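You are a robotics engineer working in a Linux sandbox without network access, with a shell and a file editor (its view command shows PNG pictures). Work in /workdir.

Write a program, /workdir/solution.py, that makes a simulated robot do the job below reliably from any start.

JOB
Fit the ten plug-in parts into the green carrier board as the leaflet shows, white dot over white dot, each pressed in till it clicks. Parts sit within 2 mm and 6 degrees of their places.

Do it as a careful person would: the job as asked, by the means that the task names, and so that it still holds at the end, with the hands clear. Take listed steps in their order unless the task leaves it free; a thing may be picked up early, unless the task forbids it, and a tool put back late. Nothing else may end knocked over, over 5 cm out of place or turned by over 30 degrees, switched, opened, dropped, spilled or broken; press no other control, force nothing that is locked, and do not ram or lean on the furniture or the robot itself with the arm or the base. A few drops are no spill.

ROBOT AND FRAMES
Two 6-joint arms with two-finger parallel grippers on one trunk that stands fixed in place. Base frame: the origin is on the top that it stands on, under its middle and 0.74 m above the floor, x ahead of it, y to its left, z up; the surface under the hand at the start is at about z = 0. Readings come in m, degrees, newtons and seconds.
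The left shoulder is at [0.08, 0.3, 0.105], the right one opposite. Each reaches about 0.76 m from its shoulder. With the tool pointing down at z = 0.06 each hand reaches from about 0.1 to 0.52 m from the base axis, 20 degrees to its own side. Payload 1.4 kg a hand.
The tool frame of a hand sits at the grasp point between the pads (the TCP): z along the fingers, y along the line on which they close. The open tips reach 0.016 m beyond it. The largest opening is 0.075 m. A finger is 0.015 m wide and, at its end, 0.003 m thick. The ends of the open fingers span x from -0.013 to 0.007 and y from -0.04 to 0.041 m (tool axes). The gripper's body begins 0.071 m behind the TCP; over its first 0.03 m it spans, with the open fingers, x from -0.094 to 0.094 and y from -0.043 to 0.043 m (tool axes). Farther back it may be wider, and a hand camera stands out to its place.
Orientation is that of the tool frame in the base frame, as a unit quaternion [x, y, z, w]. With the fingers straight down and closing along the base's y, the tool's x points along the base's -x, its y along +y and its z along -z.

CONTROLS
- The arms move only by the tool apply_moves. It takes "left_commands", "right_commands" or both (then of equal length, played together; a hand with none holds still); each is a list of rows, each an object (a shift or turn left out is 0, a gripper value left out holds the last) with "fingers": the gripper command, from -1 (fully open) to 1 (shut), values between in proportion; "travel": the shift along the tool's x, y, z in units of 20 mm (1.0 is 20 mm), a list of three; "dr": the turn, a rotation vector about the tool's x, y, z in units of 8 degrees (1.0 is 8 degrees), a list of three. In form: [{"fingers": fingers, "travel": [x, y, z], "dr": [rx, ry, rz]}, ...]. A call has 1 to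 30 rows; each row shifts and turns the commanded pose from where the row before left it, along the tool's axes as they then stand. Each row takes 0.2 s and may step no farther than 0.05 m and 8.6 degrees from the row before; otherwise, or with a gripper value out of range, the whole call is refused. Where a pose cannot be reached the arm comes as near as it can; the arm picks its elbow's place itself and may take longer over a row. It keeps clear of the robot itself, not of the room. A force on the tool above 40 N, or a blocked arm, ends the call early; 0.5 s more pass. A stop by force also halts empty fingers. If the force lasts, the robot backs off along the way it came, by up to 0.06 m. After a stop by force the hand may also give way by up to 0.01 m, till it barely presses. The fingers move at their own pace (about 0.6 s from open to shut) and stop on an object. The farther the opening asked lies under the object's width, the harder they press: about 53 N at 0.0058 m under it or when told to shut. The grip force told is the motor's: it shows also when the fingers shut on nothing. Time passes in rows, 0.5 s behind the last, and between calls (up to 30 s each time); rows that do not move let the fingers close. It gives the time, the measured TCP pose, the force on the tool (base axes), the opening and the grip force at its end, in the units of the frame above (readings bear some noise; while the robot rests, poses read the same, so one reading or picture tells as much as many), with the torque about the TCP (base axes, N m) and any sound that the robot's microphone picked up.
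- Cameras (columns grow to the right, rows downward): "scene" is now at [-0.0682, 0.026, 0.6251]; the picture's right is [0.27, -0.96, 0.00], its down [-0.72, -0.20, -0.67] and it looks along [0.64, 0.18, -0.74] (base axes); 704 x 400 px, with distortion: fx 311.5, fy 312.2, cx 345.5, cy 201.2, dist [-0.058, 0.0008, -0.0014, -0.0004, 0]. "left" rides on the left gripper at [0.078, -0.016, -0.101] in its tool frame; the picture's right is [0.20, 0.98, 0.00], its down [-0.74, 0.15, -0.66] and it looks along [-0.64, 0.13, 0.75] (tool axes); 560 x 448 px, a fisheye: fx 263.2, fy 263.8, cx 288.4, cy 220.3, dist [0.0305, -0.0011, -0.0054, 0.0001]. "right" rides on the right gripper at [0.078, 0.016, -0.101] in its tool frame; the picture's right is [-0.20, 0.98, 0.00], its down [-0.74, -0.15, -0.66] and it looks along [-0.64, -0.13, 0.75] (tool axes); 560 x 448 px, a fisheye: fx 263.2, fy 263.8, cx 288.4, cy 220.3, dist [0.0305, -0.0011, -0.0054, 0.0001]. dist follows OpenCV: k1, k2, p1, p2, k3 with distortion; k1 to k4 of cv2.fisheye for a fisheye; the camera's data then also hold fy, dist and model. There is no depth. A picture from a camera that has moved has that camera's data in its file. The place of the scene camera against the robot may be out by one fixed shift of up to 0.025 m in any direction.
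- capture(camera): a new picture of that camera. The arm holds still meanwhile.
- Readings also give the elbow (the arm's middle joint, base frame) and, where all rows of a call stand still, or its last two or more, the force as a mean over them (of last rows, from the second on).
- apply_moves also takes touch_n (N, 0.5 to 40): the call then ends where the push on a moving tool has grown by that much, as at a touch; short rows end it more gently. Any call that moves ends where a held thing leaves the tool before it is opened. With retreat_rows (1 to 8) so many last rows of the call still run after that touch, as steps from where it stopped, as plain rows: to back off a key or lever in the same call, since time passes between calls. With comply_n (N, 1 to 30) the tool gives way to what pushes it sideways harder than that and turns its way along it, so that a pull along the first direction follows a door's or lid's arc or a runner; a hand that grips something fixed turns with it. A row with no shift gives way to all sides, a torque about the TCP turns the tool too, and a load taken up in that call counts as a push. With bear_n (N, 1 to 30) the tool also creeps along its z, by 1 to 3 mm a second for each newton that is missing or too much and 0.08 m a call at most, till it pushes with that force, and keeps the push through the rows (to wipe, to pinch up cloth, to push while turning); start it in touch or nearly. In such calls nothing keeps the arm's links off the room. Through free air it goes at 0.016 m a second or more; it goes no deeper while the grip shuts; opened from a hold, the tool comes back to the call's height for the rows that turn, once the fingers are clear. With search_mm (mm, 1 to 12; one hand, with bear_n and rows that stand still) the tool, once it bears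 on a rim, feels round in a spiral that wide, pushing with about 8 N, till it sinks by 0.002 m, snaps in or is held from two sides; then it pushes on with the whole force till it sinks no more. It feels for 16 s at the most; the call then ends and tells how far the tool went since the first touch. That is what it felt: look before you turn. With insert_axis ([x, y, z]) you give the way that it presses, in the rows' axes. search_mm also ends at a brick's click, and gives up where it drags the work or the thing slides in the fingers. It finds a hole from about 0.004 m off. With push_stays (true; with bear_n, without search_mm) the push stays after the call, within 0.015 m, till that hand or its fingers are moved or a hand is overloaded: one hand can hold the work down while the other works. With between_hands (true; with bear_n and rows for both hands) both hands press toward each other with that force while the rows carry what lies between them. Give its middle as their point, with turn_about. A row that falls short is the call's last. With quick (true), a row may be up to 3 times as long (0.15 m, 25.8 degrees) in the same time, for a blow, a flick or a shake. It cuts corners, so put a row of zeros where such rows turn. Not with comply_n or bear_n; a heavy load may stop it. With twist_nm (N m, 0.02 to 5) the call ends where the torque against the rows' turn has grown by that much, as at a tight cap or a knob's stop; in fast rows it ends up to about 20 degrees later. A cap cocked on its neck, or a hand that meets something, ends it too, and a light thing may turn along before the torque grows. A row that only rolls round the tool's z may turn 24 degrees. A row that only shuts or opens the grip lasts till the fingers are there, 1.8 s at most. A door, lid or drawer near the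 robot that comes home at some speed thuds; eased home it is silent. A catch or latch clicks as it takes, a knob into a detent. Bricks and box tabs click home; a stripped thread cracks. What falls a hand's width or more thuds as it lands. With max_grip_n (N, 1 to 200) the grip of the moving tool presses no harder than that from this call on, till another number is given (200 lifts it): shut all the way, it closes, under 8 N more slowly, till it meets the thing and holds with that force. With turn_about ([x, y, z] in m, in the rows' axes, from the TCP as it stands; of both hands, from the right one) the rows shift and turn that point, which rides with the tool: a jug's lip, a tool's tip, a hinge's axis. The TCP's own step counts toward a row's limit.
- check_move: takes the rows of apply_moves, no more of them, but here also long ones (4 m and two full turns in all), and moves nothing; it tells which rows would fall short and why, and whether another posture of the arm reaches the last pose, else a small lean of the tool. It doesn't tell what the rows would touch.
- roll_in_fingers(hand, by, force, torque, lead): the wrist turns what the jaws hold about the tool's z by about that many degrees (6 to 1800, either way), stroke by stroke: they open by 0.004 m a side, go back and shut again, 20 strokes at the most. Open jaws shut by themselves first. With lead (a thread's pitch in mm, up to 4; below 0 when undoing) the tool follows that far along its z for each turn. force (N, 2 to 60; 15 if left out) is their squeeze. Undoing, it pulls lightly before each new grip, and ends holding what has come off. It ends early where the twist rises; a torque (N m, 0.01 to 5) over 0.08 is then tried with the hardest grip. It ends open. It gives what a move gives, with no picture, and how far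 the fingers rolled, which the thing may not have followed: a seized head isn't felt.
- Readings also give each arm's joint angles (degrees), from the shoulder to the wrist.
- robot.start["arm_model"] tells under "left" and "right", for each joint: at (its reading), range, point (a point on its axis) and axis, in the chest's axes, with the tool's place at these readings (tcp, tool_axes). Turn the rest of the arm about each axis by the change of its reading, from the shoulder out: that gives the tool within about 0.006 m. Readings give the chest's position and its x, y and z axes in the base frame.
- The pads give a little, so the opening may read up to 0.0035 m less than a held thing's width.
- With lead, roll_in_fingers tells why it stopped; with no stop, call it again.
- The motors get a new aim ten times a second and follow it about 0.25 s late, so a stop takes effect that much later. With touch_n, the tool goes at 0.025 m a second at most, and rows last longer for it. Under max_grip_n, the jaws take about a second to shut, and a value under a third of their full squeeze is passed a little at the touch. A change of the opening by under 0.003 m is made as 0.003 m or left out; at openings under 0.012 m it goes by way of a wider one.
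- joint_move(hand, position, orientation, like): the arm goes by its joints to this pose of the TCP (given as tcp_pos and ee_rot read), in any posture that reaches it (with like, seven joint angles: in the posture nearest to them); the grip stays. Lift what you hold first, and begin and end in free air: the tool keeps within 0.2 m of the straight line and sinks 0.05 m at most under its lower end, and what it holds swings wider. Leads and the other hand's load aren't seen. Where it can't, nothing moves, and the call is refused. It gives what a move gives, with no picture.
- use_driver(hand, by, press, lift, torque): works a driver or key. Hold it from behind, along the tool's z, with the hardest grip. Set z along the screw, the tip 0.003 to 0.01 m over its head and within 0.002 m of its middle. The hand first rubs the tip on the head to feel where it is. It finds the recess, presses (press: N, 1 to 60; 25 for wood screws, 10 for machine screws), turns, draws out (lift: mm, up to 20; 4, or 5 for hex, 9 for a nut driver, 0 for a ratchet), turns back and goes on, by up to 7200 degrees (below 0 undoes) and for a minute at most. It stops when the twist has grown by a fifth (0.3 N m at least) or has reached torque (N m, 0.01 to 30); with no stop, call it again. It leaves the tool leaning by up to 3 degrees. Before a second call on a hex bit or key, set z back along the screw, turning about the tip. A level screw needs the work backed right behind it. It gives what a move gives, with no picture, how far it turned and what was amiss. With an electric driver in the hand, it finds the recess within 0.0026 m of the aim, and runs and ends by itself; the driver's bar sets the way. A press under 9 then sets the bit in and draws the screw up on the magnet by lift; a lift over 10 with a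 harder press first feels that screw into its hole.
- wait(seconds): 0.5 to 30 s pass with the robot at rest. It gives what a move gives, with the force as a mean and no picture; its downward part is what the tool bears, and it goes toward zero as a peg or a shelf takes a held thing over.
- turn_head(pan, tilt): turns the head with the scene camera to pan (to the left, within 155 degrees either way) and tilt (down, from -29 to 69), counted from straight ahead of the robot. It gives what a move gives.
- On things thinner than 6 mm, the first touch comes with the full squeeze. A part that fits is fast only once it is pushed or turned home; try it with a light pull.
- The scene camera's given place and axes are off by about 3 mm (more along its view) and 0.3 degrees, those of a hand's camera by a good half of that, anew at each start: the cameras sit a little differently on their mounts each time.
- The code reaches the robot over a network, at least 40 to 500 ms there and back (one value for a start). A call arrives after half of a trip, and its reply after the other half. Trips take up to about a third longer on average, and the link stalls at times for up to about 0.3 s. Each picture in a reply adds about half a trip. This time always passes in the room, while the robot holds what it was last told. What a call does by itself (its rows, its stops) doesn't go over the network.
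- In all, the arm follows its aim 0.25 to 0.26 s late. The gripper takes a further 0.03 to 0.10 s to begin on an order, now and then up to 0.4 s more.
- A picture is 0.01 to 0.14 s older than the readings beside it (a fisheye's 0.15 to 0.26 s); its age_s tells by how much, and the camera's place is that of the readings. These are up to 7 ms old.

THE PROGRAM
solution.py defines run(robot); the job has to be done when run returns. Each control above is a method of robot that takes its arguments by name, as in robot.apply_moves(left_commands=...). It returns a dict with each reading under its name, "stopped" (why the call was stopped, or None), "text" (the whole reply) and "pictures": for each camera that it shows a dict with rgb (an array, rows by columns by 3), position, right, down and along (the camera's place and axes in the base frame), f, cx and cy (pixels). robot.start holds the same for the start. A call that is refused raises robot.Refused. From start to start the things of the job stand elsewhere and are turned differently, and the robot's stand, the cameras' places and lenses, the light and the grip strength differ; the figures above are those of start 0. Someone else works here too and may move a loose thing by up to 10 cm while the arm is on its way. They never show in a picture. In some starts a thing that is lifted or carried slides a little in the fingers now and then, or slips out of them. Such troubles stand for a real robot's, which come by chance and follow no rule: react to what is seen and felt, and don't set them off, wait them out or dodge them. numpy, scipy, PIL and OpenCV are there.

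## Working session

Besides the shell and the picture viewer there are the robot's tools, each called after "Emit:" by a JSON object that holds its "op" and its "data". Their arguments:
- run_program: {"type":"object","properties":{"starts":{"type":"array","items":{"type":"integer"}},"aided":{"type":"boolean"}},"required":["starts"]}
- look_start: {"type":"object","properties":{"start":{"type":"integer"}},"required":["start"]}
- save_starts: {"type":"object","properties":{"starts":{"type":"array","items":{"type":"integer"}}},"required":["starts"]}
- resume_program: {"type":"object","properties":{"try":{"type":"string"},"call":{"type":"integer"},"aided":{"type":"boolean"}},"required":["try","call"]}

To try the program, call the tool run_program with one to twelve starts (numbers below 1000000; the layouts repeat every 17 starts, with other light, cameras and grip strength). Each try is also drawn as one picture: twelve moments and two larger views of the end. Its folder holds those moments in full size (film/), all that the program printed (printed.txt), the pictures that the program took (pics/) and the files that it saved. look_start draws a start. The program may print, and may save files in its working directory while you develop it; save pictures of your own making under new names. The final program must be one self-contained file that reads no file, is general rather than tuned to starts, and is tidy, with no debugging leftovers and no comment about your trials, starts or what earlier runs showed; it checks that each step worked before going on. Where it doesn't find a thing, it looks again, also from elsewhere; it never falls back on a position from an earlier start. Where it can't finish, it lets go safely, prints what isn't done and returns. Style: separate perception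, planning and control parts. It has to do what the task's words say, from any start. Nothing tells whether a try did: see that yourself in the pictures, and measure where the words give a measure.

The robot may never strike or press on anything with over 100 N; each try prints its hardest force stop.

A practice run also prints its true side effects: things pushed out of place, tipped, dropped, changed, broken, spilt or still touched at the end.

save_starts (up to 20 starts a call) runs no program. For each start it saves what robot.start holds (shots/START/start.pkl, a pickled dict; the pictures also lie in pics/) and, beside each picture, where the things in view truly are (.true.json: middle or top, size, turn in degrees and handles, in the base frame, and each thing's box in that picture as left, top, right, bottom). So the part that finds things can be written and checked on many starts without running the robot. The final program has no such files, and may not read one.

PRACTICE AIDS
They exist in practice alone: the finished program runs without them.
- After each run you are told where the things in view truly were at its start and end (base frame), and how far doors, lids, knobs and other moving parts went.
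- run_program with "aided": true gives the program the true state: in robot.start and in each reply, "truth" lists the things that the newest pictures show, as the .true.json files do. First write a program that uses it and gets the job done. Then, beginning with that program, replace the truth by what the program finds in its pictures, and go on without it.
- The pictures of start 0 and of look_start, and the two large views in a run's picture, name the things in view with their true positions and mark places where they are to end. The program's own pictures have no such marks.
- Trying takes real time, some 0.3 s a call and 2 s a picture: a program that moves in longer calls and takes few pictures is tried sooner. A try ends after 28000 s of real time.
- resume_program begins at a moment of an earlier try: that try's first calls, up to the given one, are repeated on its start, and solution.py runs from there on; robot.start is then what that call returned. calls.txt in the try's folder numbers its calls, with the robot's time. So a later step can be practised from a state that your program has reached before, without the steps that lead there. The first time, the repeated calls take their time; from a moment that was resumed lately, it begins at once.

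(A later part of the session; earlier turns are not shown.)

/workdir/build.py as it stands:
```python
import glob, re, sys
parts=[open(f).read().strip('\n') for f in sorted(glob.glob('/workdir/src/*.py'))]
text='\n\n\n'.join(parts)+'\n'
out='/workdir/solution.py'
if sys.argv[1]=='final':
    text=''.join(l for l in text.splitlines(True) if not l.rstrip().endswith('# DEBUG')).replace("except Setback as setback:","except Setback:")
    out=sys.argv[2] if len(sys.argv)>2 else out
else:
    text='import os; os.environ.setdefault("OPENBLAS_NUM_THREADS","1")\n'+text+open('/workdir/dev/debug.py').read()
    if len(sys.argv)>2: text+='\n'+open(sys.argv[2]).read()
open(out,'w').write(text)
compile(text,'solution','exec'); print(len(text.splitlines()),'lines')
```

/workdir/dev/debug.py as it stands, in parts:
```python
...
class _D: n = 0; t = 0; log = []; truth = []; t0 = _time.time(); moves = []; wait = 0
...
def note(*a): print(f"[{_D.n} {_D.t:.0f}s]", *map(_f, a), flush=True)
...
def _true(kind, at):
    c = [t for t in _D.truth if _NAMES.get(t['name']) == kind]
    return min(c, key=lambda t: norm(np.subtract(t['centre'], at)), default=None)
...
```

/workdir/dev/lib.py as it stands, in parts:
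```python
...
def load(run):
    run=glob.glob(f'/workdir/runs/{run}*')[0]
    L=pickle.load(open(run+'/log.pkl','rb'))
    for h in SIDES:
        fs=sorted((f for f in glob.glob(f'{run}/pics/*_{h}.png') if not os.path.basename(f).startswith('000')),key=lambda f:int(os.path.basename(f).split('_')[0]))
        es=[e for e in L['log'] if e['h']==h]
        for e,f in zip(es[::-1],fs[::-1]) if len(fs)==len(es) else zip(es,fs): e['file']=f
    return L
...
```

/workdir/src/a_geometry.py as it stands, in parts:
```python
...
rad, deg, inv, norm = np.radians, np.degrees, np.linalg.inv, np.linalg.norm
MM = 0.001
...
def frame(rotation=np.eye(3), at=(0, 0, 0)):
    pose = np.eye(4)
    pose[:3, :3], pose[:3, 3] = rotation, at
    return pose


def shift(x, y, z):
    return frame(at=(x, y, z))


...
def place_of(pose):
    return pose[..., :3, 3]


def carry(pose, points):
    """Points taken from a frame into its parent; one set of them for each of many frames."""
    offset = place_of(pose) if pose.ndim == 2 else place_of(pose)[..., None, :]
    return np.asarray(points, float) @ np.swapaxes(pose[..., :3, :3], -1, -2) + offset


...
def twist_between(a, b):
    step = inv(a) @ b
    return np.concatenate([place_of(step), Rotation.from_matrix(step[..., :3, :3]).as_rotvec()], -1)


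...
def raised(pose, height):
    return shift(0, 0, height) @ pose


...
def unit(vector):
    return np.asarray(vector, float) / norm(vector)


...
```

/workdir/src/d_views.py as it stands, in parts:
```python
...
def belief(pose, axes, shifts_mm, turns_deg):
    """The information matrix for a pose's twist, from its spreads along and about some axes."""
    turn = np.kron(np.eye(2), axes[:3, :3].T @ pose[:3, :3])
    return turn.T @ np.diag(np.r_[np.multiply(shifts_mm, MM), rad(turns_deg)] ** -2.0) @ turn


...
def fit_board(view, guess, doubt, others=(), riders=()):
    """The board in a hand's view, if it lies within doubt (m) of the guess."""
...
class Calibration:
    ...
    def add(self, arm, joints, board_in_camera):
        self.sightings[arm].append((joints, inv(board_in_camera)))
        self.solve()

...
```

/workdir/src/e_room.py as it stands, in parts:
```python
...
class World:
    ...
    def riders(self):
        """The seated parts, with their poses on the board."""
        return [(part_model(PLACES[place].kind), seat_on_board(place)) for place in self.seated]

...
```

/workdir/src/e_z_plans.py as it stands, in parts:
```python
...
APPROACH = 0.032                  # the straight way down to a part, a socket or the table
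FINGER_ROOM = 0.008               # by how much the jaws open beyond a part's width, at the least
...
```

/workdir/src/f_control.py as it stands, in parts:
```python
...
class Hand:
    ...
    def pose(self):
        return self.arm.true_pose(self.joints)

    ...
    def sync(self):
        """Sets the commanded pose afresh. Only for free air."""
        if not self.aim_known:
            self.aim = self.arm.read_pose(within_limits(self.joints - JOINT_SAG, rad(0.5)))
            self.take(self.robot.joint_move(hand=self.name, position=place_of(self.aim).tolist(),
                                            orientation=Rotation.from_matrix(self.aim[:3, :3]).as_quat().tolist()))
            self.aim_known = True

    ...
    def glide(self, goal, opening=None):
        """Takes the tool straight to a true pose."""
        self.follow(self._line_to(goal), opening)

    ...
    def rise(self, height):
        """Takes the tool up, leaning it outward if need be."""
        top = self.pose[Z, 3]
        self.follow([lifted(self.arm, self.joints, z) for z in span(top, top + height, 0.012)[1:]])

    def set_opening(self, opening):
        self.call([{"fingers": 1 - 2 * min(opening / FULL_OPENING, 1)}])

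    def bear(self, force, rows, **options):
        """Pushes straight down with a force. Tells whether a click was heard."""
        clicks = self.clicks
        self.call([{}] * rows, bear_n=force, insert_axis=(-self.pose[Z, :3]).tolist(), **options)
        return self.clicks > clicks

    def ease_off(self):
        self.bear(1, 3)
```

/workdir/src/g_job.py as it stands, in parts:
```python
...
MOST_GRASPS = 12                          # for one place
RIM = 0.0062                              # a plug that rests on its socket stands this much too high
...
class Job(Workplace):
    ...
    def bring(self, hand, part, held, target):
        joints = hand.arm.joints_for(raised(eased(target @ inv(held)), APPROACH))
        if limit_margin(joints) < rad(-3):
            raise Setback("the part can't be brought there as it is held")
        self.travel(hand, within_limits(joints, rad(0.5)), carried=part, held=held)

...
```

```bash
cd /workdir; cat runs/014_start6/printed.txt
```

```text
right 0 1 0.18:0.08 0.24:0.08 0.30:0.09 0.36:0.27 0.42:0.23 0.48:0.22 0.54:0.30 0.60:0.30 0.66:0.48 0.72:0.49 0.78:0.49 0.84:0.66 0.90:0.67 0.96:0.81 0.00:0.40 -0.06:0.41 -0.15:0.24 -0.24:0.24 -0.33:0.05 -0.42:-0.10 -0.51:-0.12 -0.60:-0.27 -0.69:-0.46 -0.78:-0.48 others [-0.48 -0.03 -0.04  0.09  0.09  0.  ]
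right 0 5 0.00:-0.17 0.72:0.55 0.00:0.25 -0.72:-0.46 0.00:-0.12 0.84:0.56 0.00:0.22 -0.60:-0.40 0.00:-0.14 others [-0.14 -0.14 -0.02 -0.09  0.07  0.01]
right 1 1 0.39:0.06 0.52:0.05 0.65:0.05 0.78:0.16 0.91:0.22 1.04:0.22 1.17:0.57 1.30:0.55 1.43:0.65 1.56:0.65 1.69:0.69 1.82:1.18 1.95:1.17 2.08:1.17 0.00:0.87 -0.13:0.74 -0.33:0.14 -0.52:0.16 -0.71:0.18 -0.91:-0.43 -1.10:-0.45 -1.30:-0.43 -1.50:-1.01 -1.69:-1.03 others [-0.11 -1.03 -0.14 -0.01  0.   -0.  ]
right 1 5 0.00:-0.91 1.56:0.97 0.00:0.64 -1.56:-0.54 0.00:-0.51 1.82:0.94 0.00:0.68 -1.30:-0.73 0.00:-0.62 others [-0.22 -0.62 -0.14 -0.12 -0.09 -0.  ]
right 2 1 0.30:0.02 0.40:0.02 0.50:0.03 0.60:0.41 0.70:0.40 0.80:0.61 0.90:0.60 1.00:0.70 1.10:0.82 1.20:0.83 1.30:0.95 1.40:0.94 1.50:1.31 1.60:1.31 0.00:0.57 -0.10:0.39 -0.25:-0.09 -0.40:-0.19 -0.55:-0.38 -0.70:-0.38 -0.85:-0.48 -1.00:-0.69 -1.15:-1.11 -1.30:-1.10 others [ 0.01  0.01 -1.1  -0.11  0.1   0.  ]
right 2 5 0.00:-0.37 1.20:0.60 0.00:-0.06 -1.20:-1.09 0.00:-0.49 1.40:0.51 0.00:0.21 -1.00:-0.58 0.00:-0.49 others [-0.06 -0.02 -0.49 -0.08 -0.02 -0.09]
right 3 1 0.24:0.02 0.32:0.00 0.40:-0.02 0.48:-0.01 0.56:-0.01 0.64:0.50 0.72:0.40 0.80:0.41 0.88:0.40 0.96:0.40 1.04:0.54 1.12:0.53 1.20:0.50 1.28:0.68 0.00:0.53 -0.08:0.54 -0.20:0.49 -0.32:0.16 -0.44:0.19 -0.56:0.18 -0.68:0.17 -0.80:-0.25 -0.92:-0.23 -1.04:-0.19 others [-0.01  0.01 -0.28 -0.19  0.   -0.  ]
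right 3 5 0.00:-0.13 0.96:0.63 0.00:0.52 -0.96:-0.28 0.00:-0.23 1.12:1.10 0.00:0.82 -0.80:-0.11 0.00:-0.03 others [-0.02 -0.08 -0.42 -0.03  0.01 -0.  ]
right 4 1 0.24:-0.02 0.32:0.19 0.40:0.09 0.48:0.11 0.56:0.11 0.64:0.08 0.72:0.20 0.80:0.17 0.88:0.17 0.96:0.18 1.04:0.58 1.12:0.58 1.20:0.58 1.28:0.59 0.00:0.19 -0.08:0.27 -0.20:0.28 -0.32:0.28 -0.44:0.09 -0.56:0.09 -0.68:0.11 -0.80:-0.42 -0.92:-0.42 -1.04:-0.42 others [-0.07  0.05 -0.12  0.03 -0.42  0.  ]
right 4 5 0.00:-0.20 0.96:0.28 0.00:0.19 -0.96:-0.23 0.00:-0.20 1.12:0.39 0.00:0.30 -0.80:-0.09 0.00:-0.01 others [-0.08  0.06 -0.16  0.07 -0.01  0.  ]
right 5 1 0.24:0.00 0.32:0.11 0.40:0.11 0.48:0.10 0.56:0.11 0.64:0.11 0.72:0.20 0.80:0.20 0.88:0.70 0.96:0.70 1.04:0.70 1.12:0.70 1.20:0.81 1.28:0.80 0.00:0.30 -0.08:0.40 -0.20:0.40 -0.32:0.30 -0.44:0.10 -0.56:-0.00 -0.68:0.00 -0.80:0.00 -0.92:-0.50 -1.04:-0.60 others [-0.21  0.07 -0.32  0.01 -0.1  -0.6 ]
right 5 5 0.00:-0.40 0.96:0.10 0.00:0.30 -0.96:-0.39 0.00:-0.20 1.12:0.61 0.00:0.41 -0.80:0.01 0.00:0.01 others [-0.06  0.05 -0.34  0.   -0.12  0.01]
left 0 1 0.18:0.15 0.24:0.12 0.30:0.12 0.36:0.16 0.42:0.22 0.48:0.22 0.54:0.24 0.60:0.30 0.66:0.30 0.72:0.63 0.78:0.63 0.84:0.72 0.90:0.76 0.96:0.75 0.00:0.41 -0.06:0.27 -0.15:0.28 -0.24:0.16 -0.33:0.12 -0.42:0.01 -0.51:-0.04 -0.60:-0.19 -0.69:-0.19 -0.78:-0.35 others [-0.35 -0.05 -0.09 -0.03  0.13 -0.11]
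left 0 5 0.00:-0.04 0.72:0.50 0.00:0.27 -0.72:-0.24 0.00:0.07 0.84:0.62 0.00:0.24 -0.60:-0.38 0.00:-0.04 others [-0.04 -0.01 -0.21  0.1   0.13 -0.01]
left 1 1 0.39:-0.08 0.52:-0.06 0.65:0.13 0.78:0.13 0.91:0.13 1.04:0.12 1.17:0.54 1.30:0.68 1.43:0.67 1.56:0.66 1.69:0.67 1.82:0.89 1.95:1.13 2.08:1.10 0.00:0.83 -0.13:0.46 -0.33:0.42 -0.52:0.30 -0.71:-0.04 -0.91:-0.09 -1.10:-0.12 -1.30:-0.77 -1.50:-0.73 -1.69:-0.77 others [ 0.07 -0.77 -0.24  0.04  0.12 -0.  ]
left 1 5 0.00:-0.78 1.56:0.91 0.00:0.65 -1.56:-0.79 0.00:-0.73 1.82:1.33 0.00:0.68 -1.30:-0.38 0.00:-0.32 others [ 0.13 -0.32 -0.19 -0.07  0.08  0.  ]
left 2 1 0.30:0.02 0.40:-0.00 0.50:0.05 0.60:0.14 0.70:0.31 0.80:0.31 0.90:0.51 1.00:0.49 1.10:0.78 1.20:1.01 1.30:1.03 1.40:1.11 1.50:1.09 1.60:1.31 0.00:0.32 -0.10:0.33 -0.25:-0.24 -0.40:-0.25 -0.55:-0.35 -0.70:-0.56 -0.85:-0.59 -1.00:-1.15 -1.15:-1.19 -1.30:-1.23 others [ 0.02 -0.02 -1.23 -0.21 -0.01  0.  ]
left 2 5 0.00:-0.75 1.20:0.40 0.00:0.09 -1.20:-0.76 0.00:-0.58 1.40:0.74 0.00:0.25 -1.00:-1.09 0.00:-0.49 others [-0.12  0.   -0.49 -0.09 -0.19 -0.1 ]
left 3 1 0.24:-0.10 0.32:-0.11 0.40:-0.10 0.48:-0.11 0.56:0.08 0.64:0.07 0.72:0.07 0.80:0.08 0.88:0.09 0.96:0.08 1.04:0.10 1.12:0.30 1.20:0.30 1.28:0.46 0.00:0.14 -0.08:0.20 -0.20:0.21 -0.32:0.21 -0.44:-0.14 -0.56:-0.15 -0.68:-0.16 -0.80:-0.15 -0.92:-0.50 -1.04:-0.51 others [-0.04 -0.   -0.11 -0.51  0.02 -0.11]
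left 3 5 0.00:-0.33 0.96:0.49 0.00:0.36 -0.96:-0.41 0.00:-0.21 1.12:0.60 0.00:0.48 -0.80:0.08 0.00:0.25 others [-0.01  0.02 -0.34  0.25  0.   -0.1 ]
left 4 1 0.24:0.00 0.32:0.02 0.40:0.21 0.48:0.12 0.56:0.12 0.64:0.22 0.72:0.22 0.80:0.22 0.88:0.22 0.96:0.25 1.04:0.61 1.12:0.72 1.20:0.72 1.28:0.73 0.00:0.24 -0.08:0.33 -0.20:0.33 -0.32:0.32 -0.44:0.04 -0.56:0.02 -0.68:-0.09 -0.80:-0.26 -0.92:-0.26 -1.04:-0.38 others [-0.13  0.03 -0.24 -0.16 -0.38 -0.  ]
left 4 5 0.00:0.02 0.96:0.52 0.00:0.15 -0.96:-0.67 0.00:-0.39 1.12:0.32 0.00:0.23 -0.80:-0.38 0.00:-0.09 others [-0.11  0.1  -0.31  0.09 -0.09 -0.1 ]
left 5 1 0.24:0.00 0.32:0.00 0.40:0.10 0.48:0.10 0.56:0.10 0.64:0.10 0.72:0.10 0.80:0.11 0.88:0.11 0.96:0.60 1.04:0.61 1.12:0.61 1.20:0.70 1.28:0.70 0.00:0.30 -0.08:0.30 -0.20:0.10 -0.32:0.10 -0.44:0.10 -0.56:-0.10 -0.68:-0.20 -0.80:-0.20 -0.92:-0.19 -1.04:-0.80 others [ 0.01  0.01  0.05  0.04  0.09 -0.8 ]
left 5 5 0.00:-0.50 0.96:0.40 0.00:0.11 -0.96:-0.39 0.00:-0.19 1.12:0.60 0.00:0.21 -0.80:-0.29 0.00:-0.09 others [ 0.06  0.05  0.01  0.07  0.07 -0.09]
real 94 waiting 93 cpu 1 calls 412 sim 508.2
```

```bash
cd /workdir; python - <<'E'
import json
for t in json.load(open('shots/6/pics/000_scene.true.json')) if False else []: print(t)
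import glob
f=sorted(glob.glob('shots/6/pics/*scene*.true.json'))[0]
d=json.load(open(f))
for t in (d if isinstance(d,list) else d['things']): print(t)
E
cat > dev/x_ins.py <<'E'
def ray_frame(hand, point):
    z = unit(point - place_of(hand.arm.mount)); x = unit(np.cross((0, 1, 0), z))
    return frame(np.array([x, np.cross(z, x), z]).T)
def track(view, hand, model, held, others, depth=0.05):
    tool = hand.pose; rf = ray_frame(hand, carry(held, model.middle))
    prior = belief(tool @ held, tool @ rf, [2, 0.5, depth], [0.05] * 3)
    fit = view.fit(model, tool @ held, prior, (2, 1.2, 0.7), others)
    new = inv(tool) @ fit.pose
    return new, fit.agreement, rf[:3, :3].T @ (place_of(new) - place_of(held))
def _check_held(self, hand, part, held, view):
    new, a, d = track(view, hand, part.model, held, self.world.fixtures(), 1.5)
    note('in hand', a, d); return new
def _look(self, hand, part, held, seat, say=None):
    view = hand.view()
    board = fit_board(view, self.world.board, 0.015, [(part.model, hand.pose @ held)], self.world.riders())
    if board.pose is None: return None
    fixtures = [(model, board.pose @ inv(self.world.board) @ pose) for model, pose in self.world.fixtures()]
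    new, a, d = track(view, hand, part.model, held, fixtures)
    seat = board.pose @ inv(self.world.board) @ seat
    _D.log[-1].update(tag='socket', kind=part.kind, pose=hand.pose @ held, board=board.pose, seat=seat)
    t = _true(part.kind, place_of(seat))
    if say: note(say, 'b', board.agreement, 'p', a, d[:2] * 1000, 'OFF', twist_between(seat, hand.pose @ held), t['centre'], t['tilt'])
    return seat
def _plug_in(self, hand, part, held, place, seat):
    self.bring(hand, part, held, seat)
    rng = np.random.default_rng(place)
    def land(off):
        hand.glide(raised(seat @ inv(held), RIM + 0.012))
        s = _look(self, hand, part, held, seat)
        hand.glide(raised(s @ shift(*off, 0) @ inv(held), RIM + 0.008))
        hand.glide(raised(s @ shift(*off, 0) @ inv(held), RIM + 0.001))
        note('   before', twist_between(s, hand.pose @ held))
        hand.bear(5, 8)
        return _look(self, hand, part, held, seat, '   landed')
    def up():
        hand.ease_off(); hand.rise(0.025); hand.sync()
    s = land((0.003, 0.003))
    ray = unit(place_of(hand.pose @ held) - place_of(hand.pose @ hand.arm.mount))
    depth = (RIM - twist_between(s, hand.pose @ held)[Z]) / ray[Z]
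    note('DEPTH', depth * 1000)
    held = shift(*(hand.pose[:3, :3].T @ ray * depth)) @ held
    up()
    for trial in range(12):
        r, mm = [(0, 4), (2, 4), (2, 7), (3, 7), (0, 7), (3, 10)][trial % 6]; a = rng.uniform(0, 7)
        off = np.array([np.cos(a), np.sin(a)]) * r * MM
        note('TRIAL', part.kind, off * 1000, mm)
        s = land(off)
        if twist_between(s, hand.pose @ held)[Z] > 0.004:
            hand.bear(8, 4, search_mm=mm)
            _look(self, hand, part, held, seat, '   searched')
        up()
    for i in range(5):
        land((0, 0)); c = hand.bear(28, 4, search_mm=6) or hand.bear(28, 12)
        _look(self, hand, part, held, seat, '   pressed')
        if c: break
        up()
    hand.ease_off()
    hand.set_opening(hand.opening + FINGER_ROOM + 0.002)
    self.world.loose.remove(part); self.world.seated.add(place)
    hand.rise(APPROACH + 0.01)
Job.plug_in = _plug_in; Job.check_held = _check_held
ORDER = [0, 4, 9, 5]; MOST_GRASPS = 1
E
python build.py dev dev/x_ins.py
```

```text
{'name': 'motor driver module', 'centre': [0.129, -0.169, 0.011], 'size': [0.028, 0.024, 0.021], 'yaw': -113.0, 'tilt': 0, 'foot_top_z': [0.0, 0.021], 'box': [436, 232, 456, 249]}
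{'name': 'motor driver module', 'centre': [0.385, 0.164, 0.011], 'size': [0.028, 0.024, 0.021], 'yaw': -126.0, 'tilt': 0, 'foot_top_z': [0.0, 0.021], 'box': [265, 117, 283, 133]}
{'name': 'motor driver module', 'centre': [0.198, -0.15, 0.011], 'size': [0.028, 0.024, 0.021], 'yaw': -30.0, 'tilt': 0, 'foot_top_z': [0.0, 0.021], 'box': [423, 197, 441, 217]}
{'name': 'regulator module', 'centre': [0.125, 0.209, 0.01], 'size': [0.034, 0.022, 0.02], 'yaw': 67.0, 'tilt': 0, 'foot_top_z': [0.0, 0.02], 'box': [223, 233, 246, 252]}
{'name': 'processor module', 'centre': [0.171, -0.015, 0.007], 'size': [0.056, 0.026, 0.014], 'yaw': -165.0, 'tilt': 0, 'foot_top_z': [0.0, 0.014], 'box': [349, 204, 371, 235]}
{'name': 'motion sensor module', 'centre': [0.264, 0.21, 0.009], 'size': [0.022, 0.018, 0.018], 'yaw': 171.0, 'tilt': 0, 'foot_top_z': [0.0, 0.018], 'box': [238, 169, 251, 182]}
{'name': 'radio module', 'centre': [0.477, -0.104, 0.01], 'size': [0.038, 0.02, 0.02], 'yaw': 108.0, 'tilt': 0, 'foot_top_z': [0.0, 0.02], 'box': [389, 89, 407, 101]}
{'name': 'power relay', 'centre': [0.236, -0.28, 0.009], 'size': [0.024, 0.018, 0.025], 'yaw': 17.0, 'tilt': 90, 'foot_top_z': [0.0, 0.018], 'box': [488, 180, 507, 197]}
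{'name': 'fuse cartridge', 'centre': [0.143, 0.124, 0.005], 'size': [0.022, 0.01, 0.02], 'yaw': 72.0, 'tilt': 90, 'foot_top_z': [0.0, 0.01], 'box': [276, 226, 291, 240]}
{'name': 'round buzzer', 'centre': [0.221, -0.22, 0.009], 'size': [0.018, 0.018, 0.017], 'yaw': 50.0, 'tilt': 0, 'foot_top_z': [0.0, 0.017], 'box': [461, 189, 473, 201]}
{'name': 'leaflet', 'centre': [0.617, -0.009, 0.133], 'size': [0.42, 0.193, 0.265], 'yaw': -90.0, 'tilt': 0, 'foot_top_z': [0.0, 0.265], 'box': [252, -18, 461, 83]}
1985 lines
```

Emit:
{"op": "run_program", "data": {"starts": [6], "aided": true}}

```text
start 6: the program ran to its end; ended at 1656 s after 604 calls; force stops 1, the hardest at 40 N; side effects: none; picture: runs/015_start6/film.png
truly, at the start (base frame, m): motor driver module middle [0.129, -0.169, 0.011], turned -113.0 degrees; motor driver module middle [0.385, 0.164, 0.011], turned -126.0 degrees; motor driver module middle [0.198, -0.15, 0.011], turned -30.0 degrees; regulator module middle [0.125, 0.209, 0.01], turned 67.0 degrees; processor module middle [0.171, -0.015, 0.007], turned -165.0 degrees; motion sensor module middle [0.264, 0.21, 0.009], turned 171.0 degrees; radio module middle [0.477, -0.104, 0.01], turned 108.0 degrees; power relay middle [0.236, -0.28, 0.009], turned 17.0 degrees; fuse cartridge middle [0.143, 0.124, 0.005], turned 72.0 degrees; round buzzer middle [0.221, -0.22, 0.009], turned 50.0 degrees; leaflet middle [0.617, -0.009, 0.133], turned -90.0 degrees
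truly, at the end (base frame, m): motor driver module middle [0.129, -0.169, 0.011], turned -113.0 degrees; motor driver module middle [0.361, 0.062, 0.028], turned -90.0 degrees; motor driver module middle [0.198, -0.15, 0.011], turned -30.0 degrees; regulator module middle [0.125, 0.209, 0.01], turned 67.0 degrees; processor module middle [0.315, 0.048, 0.025], turned -90.0 degrees; motion sensor module middle [0.263, 0.21, 0.009], turned 172.0 degrees; radio module middle [0.477, -0.104, 0.01], turned 108.0 degrees; power relay middle [0.236, -0.28, 0.009], turned 17.0 degrees; fuse cartridge middle [0.143, 0.124, 0.005], turned 72.0 degrees; round buzzer middle [0.3, -0.073, 0.026], turned 90.0 degrees
] OFF [ 0.1 -0.2  1.6 -0.2  0.   0.2] [0.271, -0.068, 0.028] 1
[556 1537s]    call right 4 {'bear_n': 28, 'search_mm': 6} [268.6 -66.8  39.5] F [1.0, 4.7, 12.1] w 16.30 the right tool went since the first touch: [0.0006, -0.0002, 0.0003]
[557 1540s]    call right 12 {'bear_n': 28} [267.4 -68.4  37.2] F [-0.1, 2.9, 29.0] w 16.30 
[558 1540s]    pressed b 0.92 p 0.94 [ 0.85 -0.12] OFF [ 0.4  0.1  2.1  2.3 -2.8  0.4] [0.271, -0.068, 0.028] 3
[559 1543s]    call right 3 {'bear_n': 1} [268.5 -67.4  39.5] F [-3.4, -1.4, 13.4] w 16.30 
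[565 1550s]    before [ 1.2 -1.2  7.  -0.2 -0.2  0. ]
[566 1552s]    call right 8 {'bear_n': 5} [265.5 -65.   40. ] F [2.5, 1.5, 7.2] w 16.30 
[567 1552s]    landed b 0.92 p 0.93 [ 0.74 -0.12] OFF [-0.1  0.   1.6 -0.2  0.   0. ] [0.271, -0.068, 0.028] 1
[568 1570s]    call right 4 {'bear_n': 28, 'search_mm': 6} [268.3 -67.   39.7] F [0.6, 4.4, 12.0] w 16.30 the right tool went since the first touch: [0.0007, 0.0, 0.0003]
[569 1574s]    call right 12 {'bear_n': 28} [267.4 -68.1  37.5] F [0.8, 1.5, 27.5] w 16.30 
[570 1574s]    pressed b 0.93 p 0.94 [ 0.78 -0.14] OFF [ 0.4  0.2  2.3  2.3 -3.2  0.6] [0.271, -0.068, 0.028] 3
[571 1576s]    call right 3 {'bear_n': 1} [267.8 -67.   39.4] F [-3.7, -2.4, 13.6] w 16.30 
[577 1583s]    before [ 2.2 -1.5  8.2 -0.2 -0.5 -0.1]
[578 1586s]    call right 8 {'bear_n': 5} [267.  -63.8  44.3] F [3.4, 3.3, 7.7] w 16.30 
[579 1586s]    landed b 0.93 p 0.91 [ 0.6  -0.25] OFF [ 1.8 -1.3  5.9 -0.4 -0.6 -0.2] [0.272, -0.066, 0.032] 1
[580 1604s]    call right 4 {'bear_n': 28, 'search_mm': 6} [269.8 -65.4  43.5] F [1.3, 2.8, 11.7] w 16.30 the right tool went since the first touch: [0.0008, 0.0, 0.0]
[581 1607s]    call right 12 {'bear_n': 28} [269.4 -65.9  41.6] F [-0.6, -0.2, 27.5] w 16.30 
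[582 1607s]    pressed b 0.93 p 0.92 [ 0.47 -0.24] OFF [ 2.4 -1.1  5.7  2.5 -4.6 -0.1] [0.272, -0.066, 0.032] 5
[583 1609s]    call right 3 {'bear_n': 1} [269.2 -65.6  42.9] F [-2.3, -3.4, 13.5] w 16.30 
[586 1613s]    call right 3 {'bear_n': 1} [279.4 -66.2  48.8] F [-0.2, 1.5, 0.4] w 16.30 
[588 1616s] ===== 5 sensor [259.  210.4   8.9]
[588 1616s]    plan left 1 w 9.50 pitch 0 cant 0 final
[594 1636s]    seen exactly sensor 0.80 [252.1 213.3   0.3] y173.1 whole [('sen', 0.795, 173)] | vs truth [-12.   3.   0.] yaw 2 tilt 1/0
[594 1636s]    plan left 1 w 9.50 pitch 0 cant 0 final
[602 1647s] SETBACK the fingers haven't closed on the part as planned
Not fitted: sensor
real 913 waiting 650 cpu 265 calls 604 sim 1656.2
```

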